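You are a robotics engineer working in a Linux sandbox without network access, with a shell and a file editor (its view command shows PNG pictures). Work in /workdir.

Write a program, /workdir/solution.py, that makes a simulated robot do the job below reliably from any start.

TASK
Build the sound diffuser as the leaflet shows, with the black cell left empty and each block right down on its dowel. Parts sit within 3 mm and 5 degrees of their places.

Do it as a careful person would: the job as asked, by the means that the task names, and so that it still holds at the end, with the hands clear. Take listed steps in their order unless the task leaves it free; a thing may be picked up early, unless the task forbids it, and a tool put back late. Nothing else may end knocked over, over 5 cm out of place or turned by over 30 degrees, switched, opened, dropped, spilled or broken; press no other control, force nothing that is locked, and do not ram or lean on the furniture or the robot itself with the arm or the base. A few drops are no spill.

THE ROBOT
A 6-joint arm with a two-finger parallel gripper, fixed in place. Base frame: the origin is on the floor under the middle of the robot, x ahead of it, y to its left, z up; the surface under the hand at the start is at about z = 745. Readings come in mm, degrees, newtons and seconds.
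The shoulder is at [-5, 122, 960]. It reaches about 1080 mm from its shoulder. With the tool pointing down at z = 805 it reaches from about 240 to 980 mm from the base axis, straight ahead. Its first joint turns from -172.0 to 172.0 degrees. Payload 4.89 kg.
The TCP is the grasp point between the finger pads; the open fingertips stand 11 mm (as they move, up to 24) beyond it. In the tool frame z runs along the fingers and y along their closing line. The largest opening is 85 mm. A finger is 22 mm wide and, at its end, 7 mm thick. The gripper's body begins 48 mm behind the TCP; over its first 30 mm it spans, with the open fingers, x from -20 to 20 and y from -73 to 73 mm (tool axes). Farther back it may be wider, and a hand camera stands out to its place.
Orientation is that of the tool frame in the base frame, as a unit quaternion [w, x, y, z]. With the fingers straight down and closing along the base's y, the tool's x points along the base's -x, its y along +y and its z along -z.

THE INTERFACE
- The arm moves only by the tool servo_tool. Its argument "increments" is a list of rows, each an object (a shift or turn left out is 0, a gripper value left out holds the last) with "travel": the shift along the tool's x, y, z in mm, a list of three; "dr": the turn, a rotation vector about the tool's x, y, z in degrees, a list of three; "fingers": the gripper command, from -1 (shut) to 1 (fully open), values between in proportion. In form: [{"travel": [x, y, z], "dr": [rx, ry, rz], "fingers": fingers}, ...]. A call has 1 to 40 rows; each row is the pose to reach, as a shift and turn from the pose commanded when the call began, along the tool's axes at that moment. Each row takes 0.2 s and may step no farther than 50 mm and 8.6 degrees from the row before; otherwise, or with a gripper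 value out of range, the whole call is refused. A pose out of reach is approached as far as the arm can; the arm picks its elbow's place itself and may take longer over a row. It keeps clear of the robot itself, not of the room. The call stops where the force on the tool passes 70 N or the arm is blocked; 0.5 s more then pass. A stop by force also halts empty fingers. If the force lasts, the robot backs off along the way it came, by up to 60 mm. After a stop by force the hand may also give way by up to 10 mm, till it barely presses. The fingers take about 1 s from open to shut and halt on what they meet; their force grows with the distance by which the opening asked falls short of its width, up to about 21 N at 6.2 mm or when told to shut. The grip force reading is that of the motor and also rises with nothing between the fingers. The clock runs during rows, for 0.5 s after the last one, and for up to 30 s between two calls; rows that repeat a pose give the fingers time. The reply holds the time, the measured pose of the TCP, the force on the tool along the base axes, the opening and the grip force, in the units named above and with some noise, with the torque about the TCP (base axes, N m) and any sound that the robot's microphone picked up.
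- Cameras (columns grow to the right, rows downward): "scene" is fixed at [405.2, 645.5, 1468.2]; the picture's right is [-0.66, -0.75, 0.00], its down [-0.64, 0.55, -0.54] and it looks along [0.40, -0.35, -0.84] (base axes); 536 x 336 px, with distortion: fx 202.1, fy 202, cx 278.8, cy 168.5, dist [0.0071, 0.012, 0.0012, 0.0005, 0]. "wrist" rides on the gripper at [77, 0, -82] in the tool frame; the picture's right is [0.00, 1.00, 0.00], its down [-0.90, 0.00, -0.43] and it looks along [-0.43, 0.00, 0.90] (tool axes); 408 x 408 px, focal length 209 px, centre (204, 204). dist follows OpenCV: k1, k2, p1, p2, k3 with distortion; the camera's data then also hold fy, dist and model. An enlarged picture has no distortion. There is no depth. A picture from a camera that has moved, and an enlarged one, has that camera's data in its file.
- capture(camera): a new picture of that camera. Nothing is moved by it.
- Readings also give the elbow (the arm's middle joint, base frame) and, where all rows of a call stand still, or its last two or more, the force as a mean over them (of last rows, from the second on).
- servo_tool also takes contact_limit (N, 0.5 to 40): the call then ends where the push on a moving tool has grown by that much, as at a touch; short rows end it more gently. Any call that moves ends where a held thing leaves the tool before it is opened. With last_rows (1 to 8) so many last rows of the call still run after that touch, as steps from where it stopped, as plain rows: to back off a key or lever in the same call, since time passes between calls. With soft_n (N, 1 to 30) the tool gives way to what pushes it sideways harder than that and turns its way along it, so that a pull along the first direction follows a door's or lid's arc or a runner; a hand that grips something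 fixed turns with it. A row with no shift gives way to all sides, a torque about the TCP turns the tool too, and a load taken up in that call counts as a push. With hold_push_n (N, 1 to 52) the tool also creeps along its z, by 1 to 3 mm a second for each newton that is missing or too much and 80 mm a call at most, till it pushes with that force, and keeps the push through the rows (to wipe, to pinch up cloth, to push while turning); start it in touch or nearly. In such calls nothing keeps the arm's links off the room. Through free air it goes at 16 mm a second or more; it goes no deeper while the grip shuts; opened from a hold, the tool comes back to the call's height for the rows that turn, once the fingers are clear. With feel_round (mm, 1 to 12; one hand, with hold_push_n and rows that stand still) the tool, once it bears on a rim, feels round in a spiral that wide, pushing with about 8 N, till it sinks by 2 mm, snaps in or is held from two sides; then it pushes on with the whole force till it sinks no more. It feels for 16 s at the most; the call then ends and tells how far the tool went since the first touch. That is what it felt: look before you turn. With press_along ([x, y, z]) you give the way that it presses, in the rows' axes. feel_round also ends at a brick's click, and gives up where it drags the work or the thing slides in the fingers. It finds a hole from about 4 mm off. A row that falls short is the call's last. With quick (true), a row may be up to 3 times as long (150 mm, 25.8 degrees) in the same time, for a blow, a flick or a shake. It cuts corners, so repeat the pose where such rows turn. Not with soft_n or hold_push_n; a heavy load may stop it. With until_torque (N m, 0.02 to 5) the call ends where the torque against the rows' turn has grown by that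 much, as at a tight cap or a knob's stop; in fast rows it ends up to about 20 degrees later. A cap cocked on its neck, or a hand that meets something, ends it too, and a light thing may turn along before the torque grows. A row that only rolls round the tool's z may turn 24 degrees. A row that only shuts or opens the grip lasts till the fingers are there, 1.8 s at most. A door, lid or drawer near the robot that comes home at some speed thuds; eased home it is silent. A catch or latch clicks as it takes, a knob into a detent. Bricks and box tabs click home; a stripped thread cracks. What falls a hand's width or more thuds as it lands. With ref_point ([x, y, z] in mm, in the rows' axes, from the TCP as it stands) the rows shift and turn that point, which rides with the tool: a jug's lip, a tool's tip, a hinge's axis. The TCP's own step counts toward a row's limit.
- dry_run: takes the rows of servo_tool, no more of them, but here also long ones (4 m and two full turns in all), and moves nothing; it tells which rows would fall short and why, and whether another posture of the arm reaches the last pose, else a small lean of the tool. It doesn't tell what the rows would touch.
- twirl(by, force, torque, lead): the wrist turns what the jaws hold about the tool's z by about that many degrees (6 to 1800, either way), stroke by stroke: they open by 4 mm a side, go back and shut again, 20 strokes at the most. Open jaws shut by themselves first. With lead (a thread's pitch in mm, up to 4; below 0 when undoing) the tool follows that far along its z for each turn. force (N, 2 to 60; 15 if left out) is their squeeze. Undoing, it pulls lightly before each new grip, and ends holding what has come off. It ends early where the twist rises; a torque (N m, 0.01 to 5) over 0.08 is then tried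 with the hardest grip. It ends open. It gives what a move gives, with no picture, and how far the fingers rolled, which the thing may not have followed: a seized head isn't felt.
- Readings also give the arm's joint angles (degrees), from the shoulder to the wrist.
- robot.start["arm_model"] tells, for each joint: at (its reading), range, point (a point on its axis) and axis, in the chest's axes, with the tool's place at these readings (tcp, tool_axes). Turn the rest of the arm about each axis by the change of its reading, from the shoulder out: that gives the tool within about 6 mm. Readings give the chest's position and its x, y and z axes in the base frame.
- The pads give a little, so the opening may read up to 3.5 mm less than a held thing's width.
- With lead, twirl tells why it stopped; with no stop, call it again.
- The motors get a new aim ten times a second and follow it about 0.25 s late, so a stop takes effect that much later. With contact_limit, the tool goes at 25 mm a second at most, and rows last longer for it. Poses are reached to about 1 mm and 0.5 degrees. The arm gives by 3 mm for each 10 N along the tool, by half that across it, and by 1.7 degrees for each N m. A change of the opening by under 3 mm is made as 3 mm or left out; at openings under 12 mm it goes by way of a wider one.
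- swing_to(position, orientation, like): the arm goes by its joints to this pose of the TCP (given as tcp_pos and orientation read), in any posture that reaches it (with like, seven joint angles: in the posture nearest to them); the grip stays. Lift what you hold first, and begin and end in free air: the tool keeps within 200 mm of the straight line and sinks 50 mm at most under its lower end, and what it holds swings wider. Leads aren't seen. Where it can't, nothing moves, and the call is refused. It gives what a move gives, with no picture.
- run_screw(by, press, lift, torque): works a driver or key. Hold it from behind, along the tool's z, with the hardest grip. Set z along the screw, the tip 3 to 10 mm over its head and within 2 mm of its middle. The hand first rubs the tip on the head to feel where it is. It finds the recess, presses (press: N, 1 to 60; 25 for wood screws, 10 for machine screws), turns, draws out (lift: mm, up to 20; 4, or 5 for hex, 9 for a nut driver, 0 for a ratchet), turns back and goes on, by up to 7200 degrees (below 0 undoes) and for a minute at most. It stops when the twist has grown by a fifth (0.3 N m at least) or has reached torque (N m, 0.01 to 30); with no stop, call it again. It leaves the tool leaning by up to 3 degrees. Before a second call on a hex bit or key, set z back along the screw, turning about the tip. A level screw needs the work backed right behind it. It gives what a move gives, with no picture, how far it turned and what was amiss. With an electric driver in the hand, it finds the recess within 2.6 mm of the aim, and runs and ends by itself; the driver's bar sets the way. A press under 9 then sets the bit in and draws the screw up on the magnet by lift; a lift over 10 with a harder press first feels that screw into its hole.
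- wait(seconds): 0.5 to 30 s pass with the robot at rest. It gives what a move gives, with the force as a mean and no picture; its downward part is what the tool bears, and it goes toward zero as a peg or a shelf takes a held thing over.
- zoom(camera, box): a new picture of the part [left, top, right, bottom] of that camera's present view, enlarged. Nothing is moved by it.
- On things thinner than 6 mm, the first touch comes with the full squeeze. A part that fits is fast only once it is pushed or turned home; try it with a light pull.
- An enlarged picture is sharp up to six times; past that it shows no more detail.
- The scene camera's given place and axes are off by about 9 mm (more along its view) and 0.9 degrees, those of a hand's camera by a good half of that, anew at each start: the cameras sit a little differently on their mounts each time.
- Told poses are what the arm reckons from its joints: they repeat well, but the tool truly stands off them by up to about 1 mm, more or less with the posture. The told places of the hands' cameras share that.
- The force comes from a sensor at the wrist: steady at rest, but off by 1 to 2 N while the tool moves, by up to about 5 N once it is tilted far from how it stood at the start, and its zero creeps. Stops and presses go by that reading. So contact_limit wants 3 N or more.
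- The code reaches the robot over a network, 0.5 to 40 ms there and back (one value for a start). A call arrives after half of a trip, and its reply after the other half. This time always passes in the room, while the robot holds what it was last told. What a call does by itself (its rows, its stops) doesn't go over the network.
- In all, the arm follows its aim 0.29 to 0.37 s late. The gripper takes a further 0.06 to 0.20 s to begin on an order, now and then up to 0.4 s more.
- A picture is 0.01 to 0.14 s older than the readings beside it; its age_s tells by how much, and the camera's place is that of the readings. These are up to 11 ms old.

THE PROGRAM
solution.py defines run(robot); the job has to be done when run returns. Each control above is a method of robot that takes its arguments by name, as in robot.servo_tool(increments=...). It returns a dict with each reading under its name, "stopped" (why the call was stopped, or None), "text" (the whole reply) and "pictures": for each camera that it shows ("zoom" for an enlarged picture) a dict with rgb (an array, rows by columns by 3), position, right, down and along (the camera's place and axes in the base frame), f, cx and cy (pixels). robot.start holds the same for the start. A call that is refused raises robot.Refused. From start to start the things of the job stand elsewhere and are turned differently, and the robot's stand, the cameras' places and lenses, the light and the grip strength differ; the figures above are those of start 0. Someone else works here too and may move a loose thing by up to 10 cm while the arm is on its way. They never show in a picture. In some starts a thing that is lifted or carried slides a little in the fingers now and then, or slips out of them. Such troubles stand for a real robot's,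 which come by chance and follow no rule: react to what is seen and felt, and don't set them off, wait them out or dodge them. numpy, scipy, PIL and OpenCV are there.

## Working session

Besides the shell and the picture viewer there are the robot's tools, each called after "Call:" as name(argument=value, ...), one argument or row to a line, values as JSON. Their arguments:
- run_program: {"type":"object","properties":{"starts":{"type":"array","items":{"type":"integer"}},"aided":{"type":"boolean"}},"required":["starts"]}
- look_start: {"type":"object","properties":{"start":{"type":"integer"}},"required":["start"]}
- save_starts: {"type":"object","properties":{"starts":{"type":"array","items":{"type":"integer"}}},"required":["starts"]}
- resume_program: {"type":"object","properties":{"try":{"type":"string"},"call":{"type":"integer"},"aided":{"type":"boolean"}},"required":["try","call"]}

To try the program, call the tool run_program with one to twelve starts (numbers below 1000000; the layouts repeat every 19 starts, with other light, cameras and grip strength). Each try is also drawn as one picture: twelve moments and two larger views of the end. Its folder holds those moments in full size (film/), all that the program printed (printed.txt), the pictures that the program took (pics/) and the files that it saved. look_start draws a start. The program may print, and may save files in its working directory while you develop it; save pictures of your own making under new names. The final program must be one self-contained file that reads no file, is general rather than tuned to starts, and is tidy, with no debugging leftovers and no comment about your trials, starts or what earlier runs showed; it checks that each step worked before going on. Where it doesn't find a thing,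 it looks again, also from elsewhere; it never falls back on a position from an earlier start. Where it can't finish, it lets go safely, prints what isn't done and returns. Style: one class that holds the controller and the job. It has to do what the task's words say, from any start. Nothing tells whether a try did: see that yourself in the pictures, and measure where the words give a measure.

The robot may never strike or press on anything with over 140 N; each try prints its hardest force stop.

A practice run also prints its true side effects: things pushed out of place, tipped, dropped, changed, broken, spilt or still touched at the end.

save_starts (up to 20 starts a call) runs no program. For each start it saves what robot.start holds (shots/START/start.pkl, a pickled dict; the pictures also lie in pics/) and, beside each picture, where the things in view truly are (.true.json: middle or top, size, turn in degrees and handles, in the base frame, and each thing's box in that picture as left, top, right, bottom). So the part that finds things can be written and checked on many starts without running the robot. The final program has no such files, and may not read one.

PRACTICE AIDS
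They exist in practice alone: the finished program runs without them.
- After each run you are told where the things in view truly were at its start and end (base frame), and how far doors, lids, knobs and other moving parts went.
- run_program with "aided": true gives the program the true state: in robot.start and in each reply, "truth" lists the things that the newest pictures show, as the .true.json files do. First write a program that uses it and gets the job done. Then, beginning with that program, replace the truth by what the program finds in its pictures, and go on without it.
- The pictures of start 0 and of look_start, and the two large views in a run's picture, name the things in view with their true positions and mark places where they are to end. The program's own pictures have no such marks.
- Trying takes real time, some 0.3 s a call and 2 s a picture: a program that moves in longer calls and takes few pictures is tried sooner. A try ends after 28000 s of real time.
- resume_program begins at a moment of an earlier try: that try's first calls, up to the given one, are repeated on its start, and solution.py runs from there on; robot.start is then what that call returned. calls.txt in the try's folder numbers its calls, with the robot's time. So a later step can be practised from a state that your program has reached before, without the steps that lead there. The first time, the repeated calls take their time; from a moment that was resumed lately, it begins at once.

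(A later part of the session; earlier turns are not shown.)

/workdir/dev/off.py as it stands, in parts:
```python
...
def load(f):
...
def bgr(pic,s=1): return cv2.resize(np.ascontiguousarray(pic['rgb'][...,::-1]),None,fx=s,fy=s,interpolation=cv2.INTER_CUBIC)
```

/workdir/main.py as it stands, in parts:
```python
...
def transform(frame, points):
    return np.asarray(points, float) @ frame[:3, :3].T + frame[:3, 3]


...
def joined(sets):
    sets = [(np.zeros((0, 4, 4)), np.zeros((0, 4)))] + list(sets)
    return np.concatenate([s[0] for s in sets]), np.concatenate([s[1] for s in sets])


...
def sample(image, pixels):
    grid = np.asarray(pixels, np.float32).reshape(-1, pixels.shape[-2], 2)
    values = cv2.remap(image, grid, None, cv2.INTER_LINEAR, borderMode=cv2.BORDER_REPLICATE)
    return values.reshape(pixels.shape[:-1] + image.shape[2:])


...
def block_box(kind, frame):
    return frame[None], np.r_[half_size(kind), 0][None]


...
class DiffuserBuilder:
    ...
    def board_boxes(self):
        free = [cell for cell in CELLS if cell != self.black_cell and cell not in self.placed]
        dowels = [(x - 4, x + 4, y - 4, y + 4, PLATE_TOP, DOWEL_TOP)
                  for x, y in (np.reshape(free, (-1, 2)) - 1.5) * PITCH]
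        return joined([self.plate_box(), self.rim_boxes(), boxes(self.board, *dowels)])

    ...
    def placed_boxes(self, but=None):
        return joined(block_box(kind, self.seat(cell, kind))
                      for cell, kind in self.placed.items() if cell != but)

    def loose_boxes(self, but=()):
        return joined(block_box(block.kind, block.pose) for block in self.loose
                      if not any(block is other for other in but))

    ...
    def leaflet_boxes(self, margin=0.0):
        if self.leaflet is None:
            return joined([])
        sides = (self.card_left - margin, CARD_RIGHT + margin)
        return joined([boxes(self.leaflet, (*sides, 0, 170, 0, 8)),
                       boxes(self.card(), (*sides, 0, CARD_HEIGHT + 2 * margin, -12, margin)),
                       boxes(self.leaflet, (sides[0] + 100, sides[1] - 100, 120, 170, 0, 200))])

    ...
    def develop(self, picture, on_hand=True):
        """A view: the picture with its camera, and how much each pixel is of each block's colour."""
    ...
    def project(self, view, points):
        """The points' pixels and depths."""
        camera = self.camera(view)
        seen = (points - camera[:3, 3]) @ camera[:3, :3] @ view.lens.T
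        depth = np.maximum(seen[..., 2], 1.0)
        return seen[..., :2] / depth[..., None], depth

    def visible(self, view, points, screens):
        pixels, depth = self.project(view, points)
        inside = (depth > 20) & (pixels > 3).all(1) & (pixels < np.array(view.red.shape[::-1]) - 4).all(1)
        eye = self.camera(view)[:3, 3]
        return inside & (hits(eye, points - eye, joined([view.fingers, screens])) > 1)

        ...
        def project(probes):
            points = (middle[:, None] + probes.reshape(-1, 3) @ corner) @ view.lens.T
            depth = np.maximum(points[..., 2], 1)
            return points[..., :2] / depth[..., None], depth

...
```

```bash
cd /workdir; cut -c1-260 runs/026_start315006/log.txt | grep -v "spot_map" | head -90
```

```text
[  2    4.2] find_board () -> True  cpu 1.0
[  7    9.7] find_leaflet () -> map[[[0, 2, 0, 1], [3, 3, 1, 1], [2, 0, 3, 2], [-1, 0, 1, 2]] doubt 0.014]  cpu 0.2
[ 23   35.5] calibrate () -> True mount [ 5.22  4.37 -9.07 -0.57 -0.11  0.33] board (758.2,-117.9,744.9 yaw 13.3 tilt 0.0) black (3, 3) cpu 0.6
[ 25   40.7]  see_blocks (view) -> None n=7 (was 0) fresh 7  cpu 0.3
[ 27   44.5]  see_blocks (view) -> None n=9 (was 7) fresh 8  cpu 0.5
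[ 29   48.4]  see_blocks (view) -> None n=10 (was 9) fresh 2  cpu 0.4
[ 31   51.4]  see_blocks (view) -> None n=13 (was 10) fresh 5  cpu 0.4
[ 33   57.3]  see_blocks (view) -> None n=12 (was 13) fresh 3  GONE k0(858.7,-273.1,759.9 yaw 65.8 tilt 0.0) cpu 0.5
[ 35   61.0]  see_blocks (view) -> None n=14 (was 12) fresh 2  cpu 0.5
[ 37   65.9]  see_blocks (view) -> None n=14 (was 14) fresh 2  cpu 0.6
[ 39   70.5]  see_blocks (view) -> None n=12 (was 14) fresh 2  GONE k0(844.1,62.2,759.9 yaw 11.4 tilt 0.0)  GONE k0(716.2,57.4,759.9 yaw 89.1 tilt 0.0) cpu 0.6
[ 41   76.0]  see_blocks (view) -> None n=12 (was 12) fresh 3  cpu 0.5
[ 43   83.5]  see_blocks (view) -> None n=14 (was 12) fresh 4  cpu 0.5
[ 45   88.7]  see_blocks (view) -> None n=14 (was 14) fresh 4  cpu 0.6
[ 45   88.7]  measure_card  -> None card_left -339.5 cpu 0.0
[ 45   88.7]  see_blocks (view) -> None n=13 (was 14) fresh 3  GONE k0(858.4,-274.1,759.9 yaw 65.4 tilt 0.0) cpu 0.5
[ 45   88.7]  see_blocks (view) -> None n=13 (was 13) fresh 6  GONE k0(715.7,56.3,759.9 yaw 0.4 tilt 0.0) cpu 0.6
[ 45   88.7]  see_blocks (view) -> None n=12 (was 13) fresh 2  GONE k0(631.9,55.4,759.9 yaw 90.4 tilt 0.0) cpu 0.5
[ 45   88.7]  see_blocks (view) -> None n=14 (was 12) fresh 5  cpu 0.5
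[ 45   88.7]  see_blocks (view) -> None n=13 (was 14) fresh 3  GONE k0(858.7,-273.2,759.9 yaw 66.0 tilt 0.0) cpu 0.5
[ 45   88.7]  see_blocks (view) -> None n=15 (was 13) fresh 2  cpu 0.6
[ 45   88.7] survey () -> None leaflet (574.7,55.9,744.9 yaw 86.1 tilt 0.0) VmHWM:225 VmRSS:124 RssAnon:69 spots 87 missing []
      k2 (634.1,-268.5,781.9 yaw 0.0 tilt 0.0) doubt 4.7 true long d=[ 0.93 -2.5   0.15] dyaw=1.0 tilt=0
      k1 (700.9,-278.7,770.9 yaw 74.6 tilt 0.0) doubt 2.6 true medium d=[ 2.12 -0.3   0.15] dyaw=0.4 tilt=0
      k3 (596.0,-374.3,792.9 yaw 11.4 tilt 0.0) doubt 2.6 true longest d=[-0.01 -0.69  0.15] dyaw=0.6 tilt=0
      k1 (700.4,-374.3,770.9 yaw -1.6 tilt 0.0) doubt 3.1 true medium d=[-0.38 -1.7   0.15] dyaw=1.6 tilt=0
      k1 (770.9,-312.0,770.9 yaw 0.5 tilt 0.0) doubt 5.1 true medium d=[ 0.07 -1.    0.15] dyaw=0.5 tilt=0
      k2 (847.7,-352.2,781.9 yaw 27.9 tilt 0.0) doubt 3.9 true long d=[ 0.3  -0.77  0.15] dyaw=1.1 tilt=0
      k2 (888.9,-440.3,781.9 yaw 28.0 tilt 0.0) doubt 3.9 true long d=[ 2.13 -0.74  0.15] dyaw=2.0 tilt=0
      k1 (1003.8,84.7,770.9 yaw 93.2 tilt 0.0) doubt 4.9 true medium d=[1.18 0.32 0.15] dyaw=2.8 tilt=0
      k2 (736.8,206.6,781.9 yaw 40.6 tilt 0.0) doubt 4.0 true long d=[ 1.19 -1.59  0.15] dyaw=1.4 tilt=0
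      k3 (754.1,121.3,792.9 yaw 71.4 tilt 0.0) doubt 3.1 true longest d=[ 0.93 -1.35  0.15] dyaw=0.6 tilt=0
      k3 (665.6,152.0,792.9 yaw 34.3 tilt 0.0) doubt 2.7 true longest d=[ 0.4  -0.97  0.15] dyaw=0.7 tilt=0
      k0 (844.1,62.2,759.9 yaw 11.3 tilt 0.0) doubt 3.7 true short d=[ 0.86 -1.21  0.15] dyaw=0.7 tilt=0
      k0 (716.2,57.4,759.9 yaw -0.9 tilt 0.0) doubt 5.4 true short d=[ 0.81 -1.44  0.15] dyaw=0.9 tilt=0
      k0 (860.4,-275.2,759.9 yaw 67.4 tilt 0.0) doubt 16.6 true short d=[-0.4   1.15  0.15] dyaw=-1.4 tilt=0
      k0 (636.2,54.5,759.9 yaw -1.0 tilt 0.0) doubt 7.9 true short d=[-2.21 -0.5   0.15] dyaw=2.0 tilt=0 cpu 9.6
[ 45   88.7] plan_step ((1,0)) -> grasp[k0 for (1, 0) at (636.2,54.5,759.9 yaw -1.0 tilt 0.0) tool (636.2,54.5,775.3 yaw -91.0 tilt 180.0) lean 0 hold 22 open 60.0 cost -13]  cpu 0.1
[ 47   95.8]  see_blocks (view) -> None n=15 (was 15) fresh 2  cpu 0.6
[ 49   98.7]  see_blocks (view) -> None n=14 (was 15) fresh 1  GONE k0(717.0,55.6,759.9 yaw -0.7 tilt 0.0) cpu 0.5
[ 49   98.7] approach  -> grasp[k0 for (1, 0) at (633.7,54.5,759.9 yaw -0.0 tilt 0.0) tool (633.7,54.5,775.3 yaw -90.0 tilt 180.0) lean 0 hold 22 open 60.0 cost -13]  cpu 1.3
[ 52  107.0] pick  -> True  cpu 0.0
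[ 54  111.9]   TRUTH new short diffuser block [ 753. -183.  810.] yaw 103.0 tilt 0
[ 54  111.9]  check_grip () -> True change [-0.47  0.33  1.27 -0.03  0.82  0.06] true short d=[ 0.43 -0.46  0.93] dyaw=-0.3 tilt=0 [seen 1.00 col 0.93 edg 0.97 spill 0.00] cpu 0.3
[ 55  111.9]  check_board (1 views,0.50) -> True change [ 0.36 -0.09 -0.   -0.2 ] share 0.71 cpu 0.0
[ 56  115.8]   stop: stopped in row 13: the force on the tool changed by as much as was asked; the commanded pose now lies on the r [753.1, -183.3, 790.6] F [0.3, -0.4, -0.1] gap 40.1 
[ 56  115.8]  lower ((752.5,-182.5,774.8 yaw 103.1 tilt 0.0),20.00,arr) -> True  cpu 0.0
[ 59  118.8]   TRUTH new short diffuser block [ 753. -183.  775.] yaw 104.0 tilt 0
[ 59  118.8]  is_seated ((1,0)) -> False true short d=[ 0.46 -0.5   0.15] dyaw=0.9 tilt=0 [seen 0.93 col 0.44 edg 0.59 spill 0.00] off [ 1.2  -0.99  0.44  0.    0.   -0.35] cpu 0.2
[ 59  118.8] insert ((1,0)) -> None  cpu 0.6
[ 68  134.3]  check_board (4 views,3.00) -> True change [-0.07  0.11  0.    0.17] share 0.84 cpu 0.1
[ 68  134.3]  see_blocks (view) -> None n=13 (was 13) fresh 4  cpu 0.5
[ 68  134.3]  see_blocks (view) -> None n=12 (was 13) fresh 5  GONE k0(844.1,62.2,759.9 yaw 11.3 tilt 0.0) cpu 0.5
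[ 68  134.3]  see_blocks (view) -> None n=12 (was 12) fresh 0  cpu 0.5
[ 68  134.3]  see_blocks (view) -> None n=12 (was 12) fresh 3  cpu 0.5
[ 68  134.3]  find_fallen (4 views,0,[ 752.54 -182.5   764.85]) -> None last [seen 1.00 col 0.71 edg 0.93 spill 0.00] cpu 6.4
[ 68  134.3]  find_fallen (4 views,0,[ 752.54 -182.5   764.85]) -> None last [seen 1.00 col 0.71 edg 0.93 spill 0.00] cpu 5.5
[ 68  134.3]  find_fallen (4 views,0,[ 752.54 -182.5   764.85]) -> None last [seen 1.00 col 0.71 edg 0.94 spill 0.00] cpu 5.6
[ 68  134.3] look_round ([ 752.54 -182.5   774.85],240) -> None missing [0, 0, 0] placed 0 cpu 20.1
[ 76  168.4]  check_board (4 views,3.00) -> True change [ 0.03 -0.19  0.    0.04] share 0.84 cpu 0.1
[ 76  168.4]  see_blocks (view) -> None n=12 (was 12) fresh 4  cpu 0.5
[ 76  168.4]  see_blocks (view) -> None n=12 (was 12) fresh 0  cpu 0.5
[ 76  168.4]  see_blocks (view) -> None n=12 (was 12) fresh 5  cpu 0.5
[ 76  168.4]  see_blocks (view) -> None n=12 (was 12) fresh 4  cpu 0.5
[ 76  168.4]  find_fallen (4 views,0,[ 752.54 -182.5   764.85]) -> (713.8,-191.8,771.8 yaw 12.7 tilt 3.0) FOUND true short d=[39.23  8.81  3.25] dyaw=1.3 tilt=0 [seen 0.98 col 0.89 edg 0.69 spill 0.00] cpu 2.6
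[ 76  168.4]  find_hole (4 views,{kind=0,pose=(713.8,-191.8,771.8 yaw 12.7 tilt 177.0),doubt=0.50,berth=0.00}) -> True FLIP [-0.05 -0.01 -1.  ] cpu 0.0
[ 76  168.4]  find_fallen (4 views,0,[ 752.54 -182.5   764.85]) -> None last [seen 1.00 col 0.92 edg 0.51 spill 0.00] cpu 5.6
[ 76  168.4]  find_fallen (4 views,0,[ 752.54 -182.5   764.85]) -> None last [seen 0.99 col 0.96 edg 0.44 spill 0.00] cpu 5.5
[ 76  168.4] look_round ([ 752.54 -182.5   774.85],320) -> None missing [0, 0] placed 0 cpu 16.2
[ 84  198.0]  check_board (4 views,3.00) -> True change [-0.35  0.13 -0.01 -0.02] share 0.86 cpu 0.1
[ 84  198.0]  see_blocks (view) -> None n=13 (was 13) fresh 1  cpu 0.5
[ 84  198.0]  see_blocks (view) -> None n=13 (was 13) fresh 2  cpu 0.5
[ 84  198.0]  see_blocks (view) -> None n=13 (was 13) fresh 0  cpu 0.5
[ 84  198.0]  see_blocks (view) -> None n=13 (was 13) fresh 0  cpu 0.5
[ 84  198.0]  find_fallen (4 views,0,[ 758.46 -117.84  764.85]) -> (752.8,-183.9,775.4 yaw -76.6 tilt 5.0) FOUND true short d=[ 0.2   0.94 -0.41] dyaw=0.6 tilt=0 [seen 0.97 col 0.83 edg 0.87 spill 0.00] cpu 2.5
[ 84  198.0]  find_hole (4 views,{kind=0,pose=(752.8,-183.9,775.4 yaw -76.6 tilt 5.0),doubt=0.50,berth=0.00}) -> True KEEP [-0.04  0.08  1.  ] cpu 0.0
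[ 84  198.0]  find_fallen (4 views,0,[ 758.46 -117.84  764.85]) -> None last [seen 1.00 col 0.92 edg 0.54 spill 0.00] cpu 5.6
[ 84  198.0] look_round ([ 758.46 -117.84  744.85],320) -> None missing [0] placed 0 cpu 10.5
[ 92  223.2]  check_board (4 views,3.00) -> True change [ 1.34 -0.16  0.01 -0.12] share 0.77 cpu 0.1
[ 92  223.2]  see_blocks (view) -> None n=12 (was 14) fresh 4  GONE k0(859.1,-273.7,759.9 yaw 65.8 tilt 0.0)  GONE k0(752.8,-183.9,775.4 yaw -76.6 tilt 5.0) cpu 0.5
[ 92  223.2]  see_blocks (view) -> None n=13 (was 12) fresh 3  cpu 0.5
[ 92  223.2]  see_blocks (view) -> None n=13 (was 13) fresh 4  cpu 0.5
[ 92  223.2]  see_blocks (view) -> None n=12 (was 13) fresh 5  GONE k0(860.3,-274.2,759.9 yaw 66.5 tilt 0.0) cpu 0.5
[ 92  223.2]  find_fallen (4 views,0,[ 745.49 -307.4   764.85]) -> None last [seen 1.00 col 0.70 edg 0.68 spill 0.06] cpu 6.3
[ 92  223.2]  find_fallen (4 views,0,[ 745.49 -307.4   764.85]) -> None last [seen 1.00 col 0.68 edg 0.79 spill 0.01] cpu 5.7
[ 92  223.2]  find_fallen (4 views,0,[ 745.49 -307.4   764.85]) -> None last [seen 1.00 col 0.67 edg 0.55 spill 0.04] cpu 5.8
[ 92  223.2] look_round ([ 745.49 -307.4   744.85],320) -> None missing [0, 0, 0] placed 0 cpu 20.5
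[100  260.1]  check_board (4 views,3.00) -> True change [-1.21  1.06 -0.01  0.23] share 0.81 cpu 0.1
[100  260.1]  see_blocks (view) -> None n=13 (was 12) fresh 1  cpu 0.4
[100  260.1]  see_blocks (view) -> None n=13 (was 13) fresh 1  cpu 0.4
```

```bash
cd /workdir; cut -c1-330 runs/026_start420420/log.txt | grep -v "spot_map" | sed -n '26,120p'
```

```text
[ 31   54.2]  see_blocks (view) -> None n=15 (was 15) fresh 3  cpu 0.5
[ 31   54.2] approach  -> grasp[k0 for (0, 2) at (704.6,151.4,760.7 yaw 21.0 tilt 0.0) tool (704.6,151.4,776.2 yaw -159.0 tilt 180.0) lean 0 hold 22 open 60.0 cost -13]  cpu 1.3
[ 34   62.4] pick  -> True  cpu 0.0
[ 36   66.7]   TRUTH new short diffuser block [696. 325. 811.] yaw -91.0 tilt 0
[ 36   66.7]  check_grip () -> True change [-0.12  0.2   0.38 -0.04  0.22  0.06] true short d=[-0.83 -0.03 -0.36] dyaw=-0.4 tilt=0 [seen 1.00 col 0.99 edg 0.99 spill 0.00] cpu 0.3
[ 37   66.7]  check_board (1 views,0.50) -> True change [ 0.56 -0.48  0.   -0.01] share 0.79 cpu 0.0
[ 38   70.5]   stop: stopped in row 14: the force on the tool changed by as much as was asked; the commanded pose now lies on the r [697.6, 324.0, 791.2] F [0.3, -0.6, 0.9] gap 40.0 
[ 38   70.5]  lower ((697.4,324.4,775.7 yaw -0.6 tilt 0.0),20.00,arr) -> True  cpu 0.0
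[ 41   73.4]   TRUTH new short diffuser block [697. 324. 775.] yaw -91.0 tilt 0
[ 41   73.4]  is_seated ((0,2)) -> True true short d=[-0.42 -0.44 -0.74] dyaw=-0.4 tilt=0 [seen 1.00 col 0.99 edg 0.75 spill 0.00] off [-0.81 -0.05  0.85  0.    0.   -0.9 ] cpu 0.2
[ 41   73.4] insert ((0,2)) -> None  cpu 0.6
[ 41   73.4] plan_step ((1,2)) -> grasp[k0 for (1, 2) at (573.9,209.2,760.7 yaw 61.3 tilt 0.0) tool (573.9,209.2,776.2 yaw 151.3 tilt 180.0) lean 0 hold 22 open 60.0 cost -12]  cpu 0.1
[ 43   76.8]  see_blocks (view) -> None n=14 (was 14) fresh 3  cpu 0.5
[ 45   79.5]  TRUTH new short diffuser block [618. 134. 760.] yaw -117.0 tilt 0
[ 45   79.5]  see_blocks (view) -> None n=13 (was 14) fresh 1  GONE k0(574.3,209.0,760.7 yaw 61.0 tilt 0.0) cpu 0.5
[ 45   79.5] approach  -> None  cpu 1.1
[ 54   96.3]  check_board (4 views,3.00) -> True change [-0.37  0.71  0.    0.02] share 0.87 cpu 0.1
[ 54   96.3]  see_blocks (view) -> None n=14 (was 13) fresh 3 NEW k0(618.5,133.6,760.7 yaw 61.7 tilt 0.0) cpu 0.4
[ 54   96.3]  see_blocks (view) -> None n=14 (was 14) fresh 2  cpu 0.5
[ 54   96.3]  see_blocks (view) -> None n=14 (was 14) fresh 2  cpu 0.5
[ 54   96.3]  see_blocks (view) -> None n=14 (was 14) fresh 1  cpu 0.5
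[ 54   96.3] look_round ([573.92 209.21 760.73],240) -> None missing [] placed 1 cpu 3.0
[ 54   96.3] plan_step ((1,2)) -> grasp[k0 for (1, 2) at (810.5,167.1,760.7 yaw 6.7 tilt 0.0) tool (810.5,167.1,776.2 yaw -83.3 tilt 180.0) lean 0 hold 22 open 60.0 cost -12]  cpu 0.1
[ 56  102.5]  see_blocks (view) -> None n=14 (was 14) fresh 2  cpu 0.5
[ 58  105.3]  see_blocks (view) -> None n=14 (was 14) fresh 2  cpu 0.5
[ 58  105.3] approach  -> grasp[k0 for (1, 2) at (810.0,167.2,760.7 yaw 7.0 tilt 0.0) tool (810.0,167.2,776.2 yaw -83.0 tilt 180.0) lean 0 hold 22 open 60.0 cost -13]  cpu 1.2
[ 61  113.5] pick  -> True  cpu 0.0
[ 62  116.2]   stop: stopped in row 11: the held thing left the tool; the commanded pose is now the measured one [749.5, 300.6, 892.4] F [-0.1, 0.0, -0.3] gap 4.0 ['heard: thud']
[ 62  116.2]  travel ((738.8,324.7,843.2 yaw -0.6 tilt 179.9)) -> False  cpu 0.0
[ 62  116.2] insert ((1,2)) -> None  cpu 0.0
[ 65  119.9]  TRUTH new short diffuser block [723. 280. 784.] yaw 103.0 tilt 143
[ 71  131.4]  check_board (4 views,3.00) -> True change [-0.15 -0.23  0.   -0.01] share 0.97 cpu 0.1
[ 71  131.4]  see_blocks (view) -> None n=13 (was 13) fresh 3  cpu 0.6
[ 71  131.4]  see_blocks (view) -> None n=13 (was 13) fresh 1  cpu 0.5
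[ 71  131.4]  see_blocks (view) -> None n=13 (was 13) fresh 2  cpu 0.5
[ 71  131.4]  see_blocks (view) -> None n=13 (was 13) fresh 3  cpu 0.5
[ 71  131.4]  find_fallen (4 views,0,[749.5  300.6  765.73]) -> None last [seen 1.00 col 0.98 edg 0.54 spill 0.00] cpu 6.3
[ 71  131.4] look_round ([749.5 300.6 892.4],240) -> None missing [0] placed 1 cpu 9.0
[ 79  154.2]  check_board (4 views,3.00) -> True change [-0.01  0.03  0.01  0.  ] share 0.96 cpu 0.1
[ 79  154.2]  see_blocks (view) -> None n=13 (was 13) fresh 3  cpu 0.5
[ 79  154.2]  see_blocks (view) -> None n=13 (was 13) fresh 1  cpu 0.6
[ 79  154.2]  see_blocks (view) -> None n=13 (was 13) fresh 0  cpu 0.6
[ 79  154.2]  see_blocks (view) -> None n=13 (was 13) fresh 2  cpu 0.6
[ 79  154.2]  find_fallen (4 views,0,[749.5  300.6  765.73]) -> None last [seen 1.00 col 0.96 edg 0.59 spill 0.00] cpu 6.4
[ 79  154.2] look_round ([749.5 300.6 892.4],320) -> None missing [0] placed 1 cpu 9.2
[ 87  176.5]  check_board (4 views,3.00) -> True change [-0.08  0.05  0.   -0.  ] share 0.96 cpu 0.1
[ 87  176.5]  see_blocks (view) -> None n=13 (was 13) fresh 2  cpu 0.6
[ 87  176.5]  see_blocks (view) -> None n=13 (was 13) fresh 2  cpu 0.5
[ 87  176.5]  see_blocks (view) -> None n=13 (was 13) fresh 2  cpu 0.5
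[ 87  176.5]  see_blocks (view) -> None n=13 (was 13) fresh 2  cpu 0.5
[ 87  176.5]  find_fallen (4 views,0,[758.17 303.76 765.73]) -> None last [seen 1.00 col 0.97 edg 0.53 spill 0.00] cpu 6.2
[ 87  176.5] look_round ([758.17 303.76 745.75],320) -> None missing [0] placed 1 cpu 8.8
[ 95  199.6]  check_board (4 views,3.00) -> True change [-0.11  0.04 -0.   -0.03] share 0.93 cpu 0.1
[ 95  199.6]  see_blocks (view) -> None n=13 (was 13) fresh 1  cpu 0.5
[ 95  199.6]  see_blocks (view) -> None n=13 (was 13) fresh 1  cpu 0.5
[ 95  199.6]  see_blocks (view) -> None n=13 (was 13) fresh 2  cpu 0.5
[ 95  199.6]  see_blocks (view) -> None n=13 (was 13) fresh 1  cpu 0.5
[ 95  199.6]  find_fallen (4 views,0,[770.54 114.16 765.73]) -> (723.1,281.6,783.7 yaw -76.6 tilt 35.4) FOUND true short d=[-0.11 -1.6   0.34] dyaw=-0.4 tilt=143 [seen 1.00 col 0.99 edg 0.78 spill 0.00] cpu 2.5
[ 95  199.6]  find_hole (4 views,{kind=0,pose=(723.1,281.6,783.7 yaw -76.6 tilt 144.6),doubt=0.50,berth=0.00}) -> True FLIP [ 0.56  0.15 -0.81] cpu 0.0
[ 95  199.6] look_round ([770.54 114.16 745.75],320) -> None missing [] placed 1 cpu 4.9
[ 95  199.6]  plan_move  -> None  cpu 0.2
[ 95  199.6] plan_step ((1,2)) -> None  cpu 0.2
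[103  218.9]  check_board (4 views,3.00) -> True change [ 0.22 -0.15  0.01  0.04] share 0.95 cpu 0.1
[103  218.9]  see_blocks (view) -> None n=14 (was 14) fresh 2  cpu 0.5
[103  218.9]  see_blocks (view) -> None n=14 (was 14) fresh 1  cpu 0.5
[103  218.9]  see_blocks (view) -> None n=14 (was 14) fresh 1  cpu 0.5
[103  218.9]  see_blocks (view) -> None n=14 (was 14) fresh 1  cpu 0.5
[103  218.9] look_round ([737.7  324.61 775.75],240) -> None missing [] placed 1 cpu 3.2
[103  218.9]  plan_move  -> None  cpu 0.2
[103  218.9] plan_step ((1,2)) -> None  cpu 0.2
[111  235.2]  check_board (4 views,3.00) -> True change [ 0.02  0.09  0.01 -0.  ] share 0.95 cpu 0.1
[111  235.2]  see_blocks (view) -> None n=14 (was 14) fresh 2  cpu 0.5
[111  235.2]  see_blocks (view) -> None n=14 (was 14) fresh 1  cpu 0.5
[111  235.2]  see_blocks (view) -> None n=14 (was 14) fresh 1  cpu 0.5
[111  235.2]  see_blocks (view) -> None n=14 (was 14) fresh 3  cpu 0.6
[111  235.2] look_round ([737.9  324.45 775.77],240) -> None missing [] placed 1 cpu 3.3
[111  235.2]  plan_move  -> None  cpu 0.2
[111  235.2] plan_step ((1,2)) -> None  cpu 0.2
[111  235.2] give_up () -> None  cpu 0.0
[111  235.2] memory VmHWM:186 VmRSS:132 RssAnon:76
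```

```bash
cd /workdir; cat dev/off.py; ls runs/026_start315006/*.pkl | head -40 | xargs -n1 basename | tr '\n' ' '; ls dev; ls shots | wc -l; df -h . | tail -1; nproc
```

```text
"""Offline access to the states that the practice logger pickled."""
import pickle,glob,sys,json,numpy as np,cv2
sys.path.insert(0,'/workdir')
import main as M
from main import *
np.set_printoptions(suppress=True,precision=2,linewidth=200)
KIND={'short':0,'medium':1,'long':2,'longest':3}
def load(f):
    d=pickle.load(open(f,'rb')); b=object.__new__(M.DiffuserBuilder); vars(b).update(d['state'])
    if not hasattr(b,'failures'): b.failures=[]; b.amiss=None
    if not hasattr(b,'dice'):
        b.dice=np.random.default_rng(0); b.card_left=CARD_LEFT+8
        if b.leaflet is not None: b.leaflet=b.leaflet@pose((130,-3.5,0))
    for k in b.loose: k.seen_from=None; k.berth=getattr(k,'berth',0.0)
    pic=dict(d['picture']); pic['rgb']=cv2.imdecode(pic['rgb'],1)
    truth=[SimpleNamespace(kind=KIND[t['name'].split()[0]],pose=pose(t['centre'],(0,0,t['yaw'])),tilt=t['tilt'],raw=t) for t in d['truth'] or [] if 'block' in t['name']]
    return b,pic,truth,d
def files(pat='*',who='*'): return sorted(glob.glob(f'/workdir/runs/{pat}/st_*_{who}.pkl'))
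def draw(b,view,im,kind,frame,col=(0,255,0),s=1):
    h=half_size(kind); c=np.array(list(itertools.product((-1,1),repeat=3)))
    p=(b.project(view,transform(frame,c*h))[0]+.5)*s-.5
    for i in range(8):
        for j in range(i):
            if abs(c[i]-c[j]).sum()==2: cv2.line(im,tuple(np.int32(p[i]*16)),tuple(np.int32(p[j]*16)),col,1,cv2.LINE_AA,4)
def bgr(pic,s=1): return cv2.resize(np.ascontiguousarray(pic['rgb'][...,::-1]),None,fx=s,fy=s,interpolation=cv2.INTER_CUBIC)
st_000_find_board.pkl st_002_find_board.pkl st_004_find_leaflet.pkl st_006_find_leaflet.pkl st_007_find_leaflet.pkl st_009_calibrate.pkl st_011_calibrate.pkl st_013_calibrate.pkl st_015_calibrate.pkl st_017_calibrate.pkl st_019_calibrate.pkl st_021_calibrate.pkl st_023_calibrate.pkl st_025_survey.pkl st_027_survey.pkl st_029_survey.pkl st_031_survey.pkl st_033_survey.pkl st_035_survey.pkl st_037_survey.pkl st_039_survey.pkl st_041_survey.pkl st_043_survey.pkl st_045_survey.pkl st_047_approach.pkl st_049_approach.pkl st_054_check_grip.pkl st_055_insert.pkl st_059_is_seated.pkl st_062_look_round.pkl st_064_look_round.pkl st_066_look_round.pkl st_068_look_round.pkl st_070_look_round.pkl st_072_look_round.pkl st_074_look_round.pkl st_076_look_round.pkl st_078_look_round.pkl st_080_look_round.pkl st_082_look_round.pkl base.py
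card.py
chk.py
chk2.py
col.npy
col.py
colstat.py
cv.py
det.py
det.txt
ed.py
ev.sh
fin.py
fin2.py
fin3.py
geom.py
grid.py
grip.py
gv.py
hole.py
hole2.py
leaf.py
leaf2.py
leaf3.py
main_v1.py
main_v1b.py
main_v2.py
main_v3.py
main_v4.py
mc.py
mc2.py
mem.py
mk.sh
mont.py
off.py
reg.py
rep.py
res.py
rv.py
show.py
slips.py
t1.py
t2.py
t3.py
t4.py
t5.py
t6.py
t7.py
t8.py
t9.py
test_drag.py
top.py
why.py
wrap.py
19
/dev/vda        252G  5.5G   76G   7% /
2
```

```bash
cd /workdir/dev; cat > cr.py <<'E'
from off import *
fs=[f'/workdir/runs/026_start315006/st_{n}.pkl' for n in ('033_survey','049_approach','059_is_seated','064_look_round')]
rows=[]
for f in fs:
    b,pic,truth,d=load(f); v=b.develop(pic)
    print(b.tint)
    im=cv2.resize(bgr(pic),(408,408)); c=cv2.resize(np.uint8(255*np.clip(np.dstack([v.colours[1],v.colours[0],v.colours[3]])+v.colours[2][...,None]*np.array([.5,0,.5]),0,1)),(408,408))
    rows.append(np.vstack([im,c]))
cv2.imwrite('/workdir/pics/m.png',np.hstack(rows))
E
OMP_NUM_THREADS=1 python3 cr.py; cat colstat.py | head -40
```

```text
[ 0.    0.01 -0.02]
[ 0.    0.01 -0.02]
[ 0.    0.01 -0.02]
[ 0.    0.01 -0.02]
import json,pickle,numpy as np,cv2
from scipy.spatial.transform import Rotation as Rot
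def wb(rgb):
    f=cv2.GaussianBlur(rgb.astype(np.float32),(0,0),1)[::3,::3].reshape(-1,3)+4
    f=f[(f.min(1)>60)&(f.max(1)<235)]
    l=np.log(f); c=l-l.mean(1,keepdims=True); m=np.zeros(3)
    for r in (.25,.15,.08,.05): m=np.median(c[np.linalg.norm(c-m,axis=1)<r],axis=0)
    return m,np.median(l[np.linalg.norm(c-m,axis=1)<.05].mean(1))
S={}
for s in range(19):
    d=pickle.load(open(f'shots/{s}/start.pkl','rb'))
    for c in ('wrist','scene'):
        p=d['pictures'][c]; m,lv=wb(p['rgb'])
        if c=='wrist': print(s,m.round(2),int(np.exp(lv)),end='; ')
        for t in json.load(open(f'shots/{s}/pics/000_{c}.true.json'))['things']:
            if 'block' not in t['name'] or 'box' not in t: continue
            x0,y0,x1,y1=t['box']; w,h=x1-x0,y1-y0
            if min(w,h)<10: continue
            px=p['rgb'][int(y0+.38*h):int(y0+.62*h)+1,int(x0+.38*w):int(x0+.62*w)+1].reshape(-1,3).astype(float)
            l=np.log(px+4)-m; l=l[px.max(1)>25]
            if len(l): S.setdefault((c,t['name'].split()[0]),[]).append(np.c_[l[:,0]-l[:,1],l[:,1]-l[:,2],l[:,0]-lv][np.random.randint(len(l),size=30)])
print()
img=np.zeros((600,1200,3),np.uint8)
for (c,k),v in S.items():
    v=np.vstack(v); print(c,k,len(v),'\n',np.percentile(v,[8,25,50,75,92],axis=0).T.round(2).tolist())
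    col=dict(short=(150,255,255),medium=(200,200,0),long=(80,80,255),longest=(0,150,255))[k]
    for a,b,l in v:
        cv2.circle(img,(int(300+a*200),int(500-b*250)),1,col,-1)
        if a>0: cv2.circle(img,(int(700+(a+b)*180),int(200-l*150)),1,col,-1)
for t in np.arange(-1.5,1.6,.5): cv2.line(img,(int(300+t*200),0),(int(300+t*200),600),(70,70,70)); cv2.line(img,(0,int(500-t*250)),(620,int(500-t*250)),(70,70,70)); cv2.line(img,(int(700+(t+1.5)*180),0),(int(700+(t+1.5)*180),600),(70,70,70)); cv2.line(img,(700,int(200-t*150)),(1200,int(200-t*150)),(70,70,70))
cv2.imwrite('pics/m.png',img)
```

View /workdir/pics/m.png

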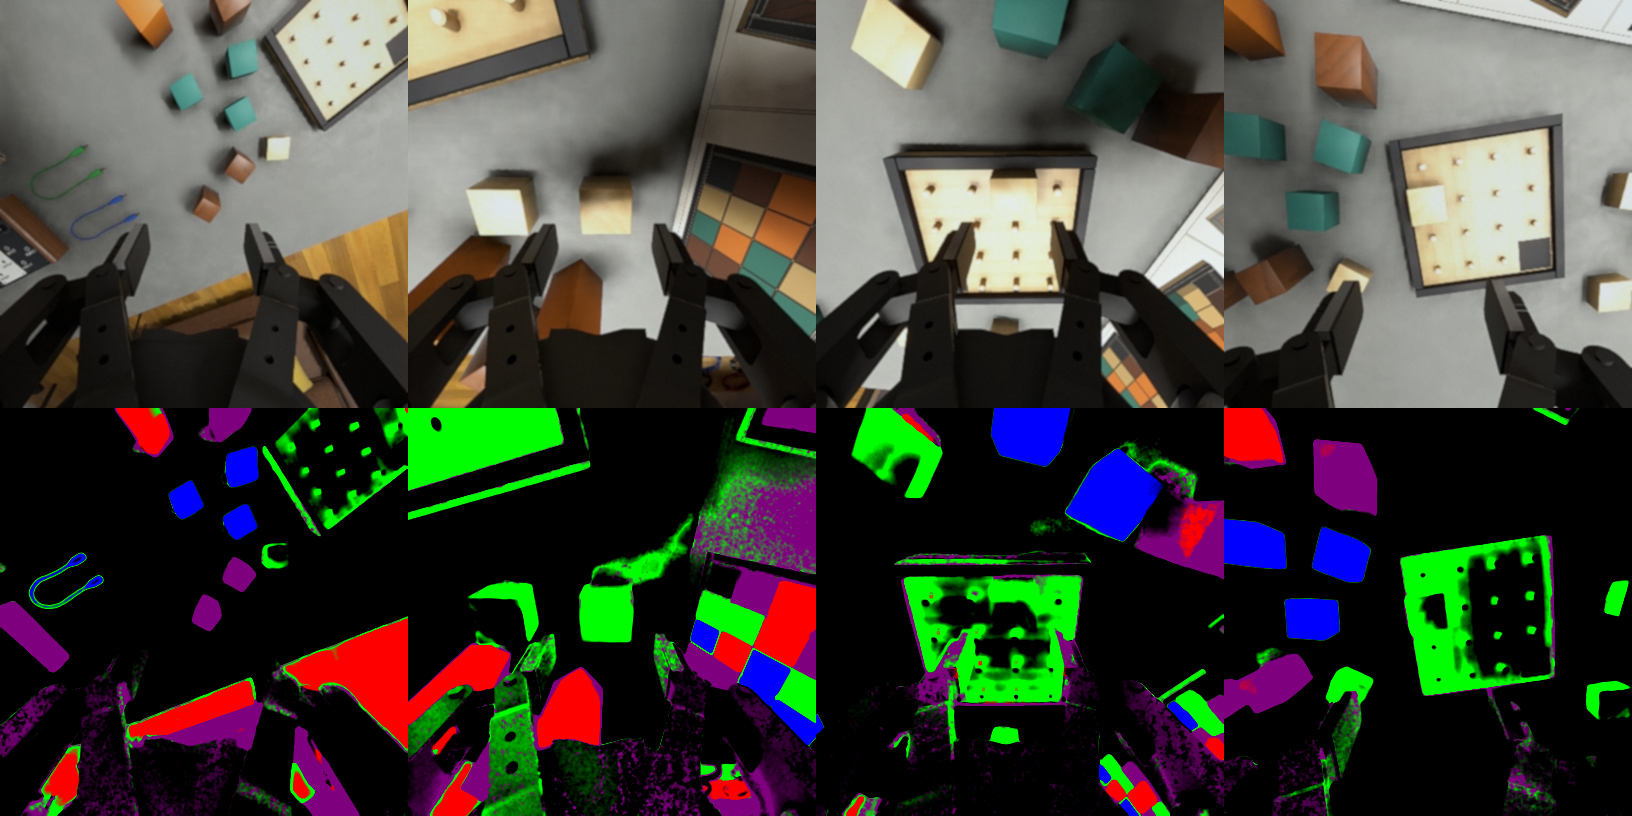

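```bash
cd /workdir/dev; cat > cr2.py <<'E'
from off import *
b,pic,truth,d=load('/workdir/runs/026_start315006/st_049_approach.pkl'); print(pic['rgb'][205,70:125:4])
b,pic,truth,d=load('/workdir/runs/026_start315006/st_059_is_seated.pkl'); print(pic['rgb'][205,120:260:10])
import os
seen=set()
for r in sorted(glob.glob('/workdir/runs/*')):
    s=r.split('start')[1]
    fs=sorted(glob.glob(r+'/pics/*wrist.png'))[:25]
    if s in seen or len(fs)<3: continue
    seen.add(s)
    px=np.concatenate([cv2.GaussianBlur(cv2.imread(f),(0,0),0.9).reshape(-1,3)[:,::-1] for f in fs])
    print(s, np.percentile(px,99.97,axis=0).astype(int), end='; ')
E
OMP_NUM_THREADS=1 python3 cr2.py
```

```text
[[222 229 211]
 [220 227 218]
 [222 230 227]
 [222 229 227]
 [223 230 229]
 [222 228 230]
 [223 230 234]
 [224 231 236]
 [223 230 235]
 [224 231 233]
 [224 231 229]
 [207 202 176]
 [122 102  68]
 [100  85  60]]
[[227 231 201]
 [226 233 212]
 [228 235 213]
 [230 235 213]
 [226 233 210]
 [229 235 213]
 [227 233 219]
 [227 235 225]
 [228 236 228]
 [227 234 217]
 [228 225 186]
 [229 230 198]
 [228 227 191]
 [229 224 184]]
0 [254 248 240]; 1 [255 255 235]; 20 [255 255 255]; 3 [254 249 247]; 14 [255 255 255]; 16 [255 254 231]; 2 [255 253 234]; 5 [255 255 255]; 10 [253 240 231]; 11 [255 254 246]; 12 [245 216 208]; 13 [254 248 239]; 15 [255 249 238]; 17 [255 255 254]; 18 [255 233 212]; 4 [255 255 243]; 6 [255 255 236]; 7 [255 255 255]; 8 [249 246 240]; 9 [255 247 222]; 100 [255 255 242]; 101 [255 254 244]; 102 [255 255 255]; 103 [255 246 234]; 104 [255 255 255]; 105 [255 248 236]; 106 [255 250 238]; 107 [255 255 250]; 108 [255 255 255]; 109 [255 254 251]; 110 [255 240 223]; 111 [255 255 237]; 112 [255 255 254]; 113 [250 242 230]; 114 [255 248 232]; 115 [251 255 255]; 116 [228 216 198]; 117 [255 255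 255]; 118 [255 255 245]; 119 [255 255 255]; 120 [255 255 255]; 126 [255 254 239]; 128 [255 255 255]; 129 [255 254 235]; 130 [255 253 228]; 133 [255 255 255]; 1010 [255 255 255]; 1041 [254 239 228]; 1061 [255 255 242]; 1072 [255 255 255]; 1094 [255 255 247]; 1119 [255 255 255]; 1125 [255 255 238]; 964 [249 234 221]; 974 [255 255 255]; 988 [255 255 255]; 1901 [255 255 231]; 1921 [252 240 236]; 1944 [255 250 233]; 1964 [255 250 228]; 1985 [246 230 224]; 2005 [243 239 233]; 2026 [255 255 255]; 2046 [255 255 255]; 2070 [255 255 255]; 130551 [255 255 255]; 204987 [255 255 238]; 315006 [246 253 255]; 420420 [255 255 255]; 48213 [255 252 237]; 531999 [238 213 194]; 650123 [255 255 255]; 777001 [240 225 219]; 77777 [255 255 255]; 900017 [241 219 199]; 
```

```bash
cd /workdir/dev; cat > cr3.py <<'E'
from off import *
rng=np.random.default_rng(0)
seen=set(); out={}
for r in sorted(glob.glob('/workdir/runs/*'),reverse=True):
    s=r.split('start')[1]
    fs=[f for f in sorted(glob.glob(r+'/st_*.pkl')) if any(w in f for w in('survey','approach','is_seated','look_round'))][:14]
    if s in seen or len(fs)<5: continue
    T=[];C=[]
    for f in fs:
        try: b,pic,truth,d=load(f)
        except Exception as e: continue
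        if b.leaflet is None or not truth: continue
        v=b.develop(pic); sm=cv2.GaussianBlur(pic['rgb'].astype(np.float32),(0,0),.9); G=sm[...,1]
        top=np.percentile(G,99.8)
        bright=v.light[(v.neutral>.5)&(v.light>np.log(70))]; level=np.median(bright)
        blocks=joined([block_box(t.kind,t.pose) for t in truth]+[b.loose_boxes(),b.placed_boxes()])
        scr=joined([blocks,b.board_boxes(),b.leaflet_boxes(5)]); scr=(scr[0],scr[1]+(5,5,5,0))
        pts=transform(b.board,np.c_[rng.uniform(-300,300,(1500,2)),np.zeros(1500)]); pts=pts[b.visible(v,pts,scr)]
        def feats(pts):
            px=b.project(v,pts)[0]
            return np.c_[sample(G,px),np.full(len(px),top),sample(v.light,px)-level,sample(np.float32(v.colours[0]),px),sample(v.neutral,px),np.full(len(px),np.exp(level))]
        if len(pts): F=feats(pts); T.append(F[F[:,4]>.5])
        for t in truth:
            if t.kind==0 and t.tilt==0:
                pts=transform(t.pose,np.c_[rng.uniform(-15,15,(60,2)),np.full(60,15.)])
                o=joined([block_box(u.kind,u.pose) for u in truth if u is not t]+[b.leaflet_boxes(5)])
                pts=pts[b.visible(v,pts,o)]
                if len(pts): C.append(feats(pts))
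    if not T or not C: continue
    seen.add(s); T=np.vstack(T); C=np.vstack(C); out[s]=(T,C)
    m=C[C[:,3]<.5]
    print(s,'level %d'%np.median(T[:,5]),'top',int(T[:,1].min()),int(T[:,1].max()),'| table G99 %d G/top99 %.2f dl99 %.2f fp %.3f'%(np.percentile(T[:,0],99),np.percentile(T[:,0]/T[:,1],99),np.percentile(T[:,2],99),T[:,3].mean()),'| miss %.3f'%(1-C[:,3].mean()), ('G10 %d G/top10 %.2f dl10 %.2f'%(np.percentile(m[:,0],10),np.percentile(m[:,0]/m[:,1],10),np.percentile(m[:,2],10))) if len(m)>20 else '')
pickle.dump(out,open('cr3.pkl','wb'))
E
OMP_NUM_THREADS=1 python3 cr3.py
```

```text
900017 level 126 top 183 224 | table G99 153 G/top99 0.74 dl99 0.21 fp 0.000 | miss 0.001 
777001 level 128 top 193 222 | table G99 155 G/top99 0.71 dl99 0.16 fp 0.000 | miss 0.002 
420420 level 155 top 252 254 | table G99 216 G/top99 0.85 dl99 0.40 fp 0.000 | miss 0.003 
315006 level 158 top 216 253 | table G99 196 G/top99 0.87 dl99 0.24 fp 0.000 | miss 0.359 G10 218 G/top10 0.99 dl10 0.30
128 level 142 top 229 254 | table G99 180 G/top99 0.73 dl99 0.24 fp 0.000 | miss 0.002 
133 level 163 top 218 254 | table G99 211 G/top99 0.87 dl99 0.37 fp 0.000 | miss 0.000 
130 level 156 top 215 254 | table G99 180 G/top99 0.83 dl99 0.13 fp 0.000 | miss 0.012 
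129 level 150 top 212 253 | table G99 173 G/top99 0.71 dl99 0.16 fp 0.000 | miss 0.000 
126 level 133 top 208 232 | table G99 161 G/top99 0.73 dl99 0.24 fp 0.000 | miss 0.000 
120 level 155 top 233 254 | table G99 185 G/top99 0.75 dl99 0.21 fp 0.000 | miss 0.000 
119 level 165 top 244 254 | table G99 200 G/top99 0.79 dl99 0.14 fp 0.000 | miss 0.000 
118 level 135 top 213 245 | table G99 163 G/top99 0.72 dl99 0.35 fp 0.000 | miss 0.000 
117 level 155 top 185 254 | table G99 216 G/top99 0.85 dl99 0.31 fp 0.000 | miss 0.000 
116 level 121 top 185 215 | table G99 147 G/top99 0.74 dl99 0.23 fp 0.000 | miss 0.001 
115 level 152 top 228 254 | table G99 186 G/top99 0.76 dl99 0.30 fp 0.000 | miss 0.006 
114 level 141 top 198 250 | table G99 177 G/top99 0.84 dl99 0.36 fp 0.000 | miss 0.042 G10 230 G/top10 0.98 dl10 0.44
113 level 118 top 183 230 | table G99 148 G/top99 0.70 dl99 0.34 fp 0.000 | miss 0.000 
112 level 148 top 225 254 | table G99 196 G/top99 0.78 dl99 0.36 fp 0.000 | miss 0.005 
111 level 155 top 216 254 | table G99 188 G/top99 0.83 dl99 0.24 fp 0.000 | miss 0.177 G10 220 G/top10 0.99 dl10 0.37
110 level 140 top 206 249 | table G99 161 G/top99 0.71 dl99 0.11 fp 0.000 | miss 0.000 
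5 level 149 top 218 254 | table G99 177 G/top99 0.74 dl99 0.11 fp 0.000 | miss 0.060 G10 192 G/top10 0.83 dl10 0.18
106 level 125 top 180 250 | table G99 159 G/top99 0.68 dl99 0.27 fp 0.000 | miss 0.000 
109 level 139 top 198 246 | table G99 175 G/top99 0.73 dl99 0.25 fp 0.000 | miss 0.001 
108 level 144 top 229 254 | table G99 204 G/top99 0.81 dl99 0.43 fp 0.001 | miss 0.062 G10 235 G/top10 1.00 dl10 0.48
107 level 140 top 211 254 | table G99 177 G/top99 0.73 dl99 0.23 fp 0.000 | miss 0.017 G10 105 G/top10 0.42 dl10 -0.27
105 level 124 top 188 249 | table G99 171 G/top99 0.74 dl99 0.34 fp 0.000 | miss 0.000 
104 level 168 top 248 254 | table G99 211 G/top99 0.83 dl99 0.27 fp 0.000 | miss 0.000 
103 level 129 top 177 238 | table G99 159 G/top99 0.77 dl99 0.26 fp 0.000 | miss 0.000 
102 level 138 top 208 254 | table G99 199 G/top99 0.79 dl99 0.42 fp 0.002 | miss 0.000 
101 level 143 top 195 254 | table G99 170 G/top99 0.72 dl99 0.18 fp 0.000 | miss 0.000 
100 level 157 top 218 254 | table G99 187 G/top99 0.75 dl99 0.11 fp 0.000 | miss 0.013 
9 level 140 top 199 254 | table G99 164 G/top99 0.67 dl99 0.28 fp 0.000 | miss 0.000 
8 level 153 top 211 254 | table G99 174 G/top99 0.74 dl99 0.21 fp 0.000 | miss 0.060 G10 219 G/top10 0.99 dl10 0.33
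7 level 139 top 227 254 | table G99 209 G/top99 0.82 dl99 0.47 fp 0.001 | miss 0.000 
6 level 153 top 205 254 | table G99 176 G/top99 0.73 dl99 0.24 fp 0.000 | miss 0.000 
2 level 122 top 207 253 | table G99 159 G/top99 0.68 dl99 0.32 fp 0.000 | miss 0.000 
16 level 153 top 202 253 | table G99 183 G/top99 0.86 dl99 0.17 fp 0.000 | miss 0.008 
15 level 144 top 208 243 | table G99 162 G/top99 0.71 dl99 0.22 fp 0.000 | miss 0.000 
17 level 144 top 211 254 | table G99 197 G/top99 0.77 dl99 0.34 fp 0.000 | miss 0.073 G10 233 G/top10 0.99 dl10 0.44
14 level 157 top 235 254 | table G99 205 G/top99 0.81 dl99 0.30 fp 0.000 | miss 0.037 G10 233 G/top10 0.97 dl10 0.38
10 level 118 top 187 250 | table G99 165 G/top99 0.74 dl99 0.37 fp 0.001 | miss 0.001 
4 level 140 top 222 254 | table G99 173 G/top99 0.68 dl99 0.14 fp 0.000 | miss 0.000 
13 level 142 top 227 253 | table G99 163 G/top99 0.69 dl99 0.14 fp 0.000 | miss 0.002 
12 level 122 top 178 201 | table G99 134 G/top99 0.69 dl99 0.18 fp 0.000 | miss 0.014 
```

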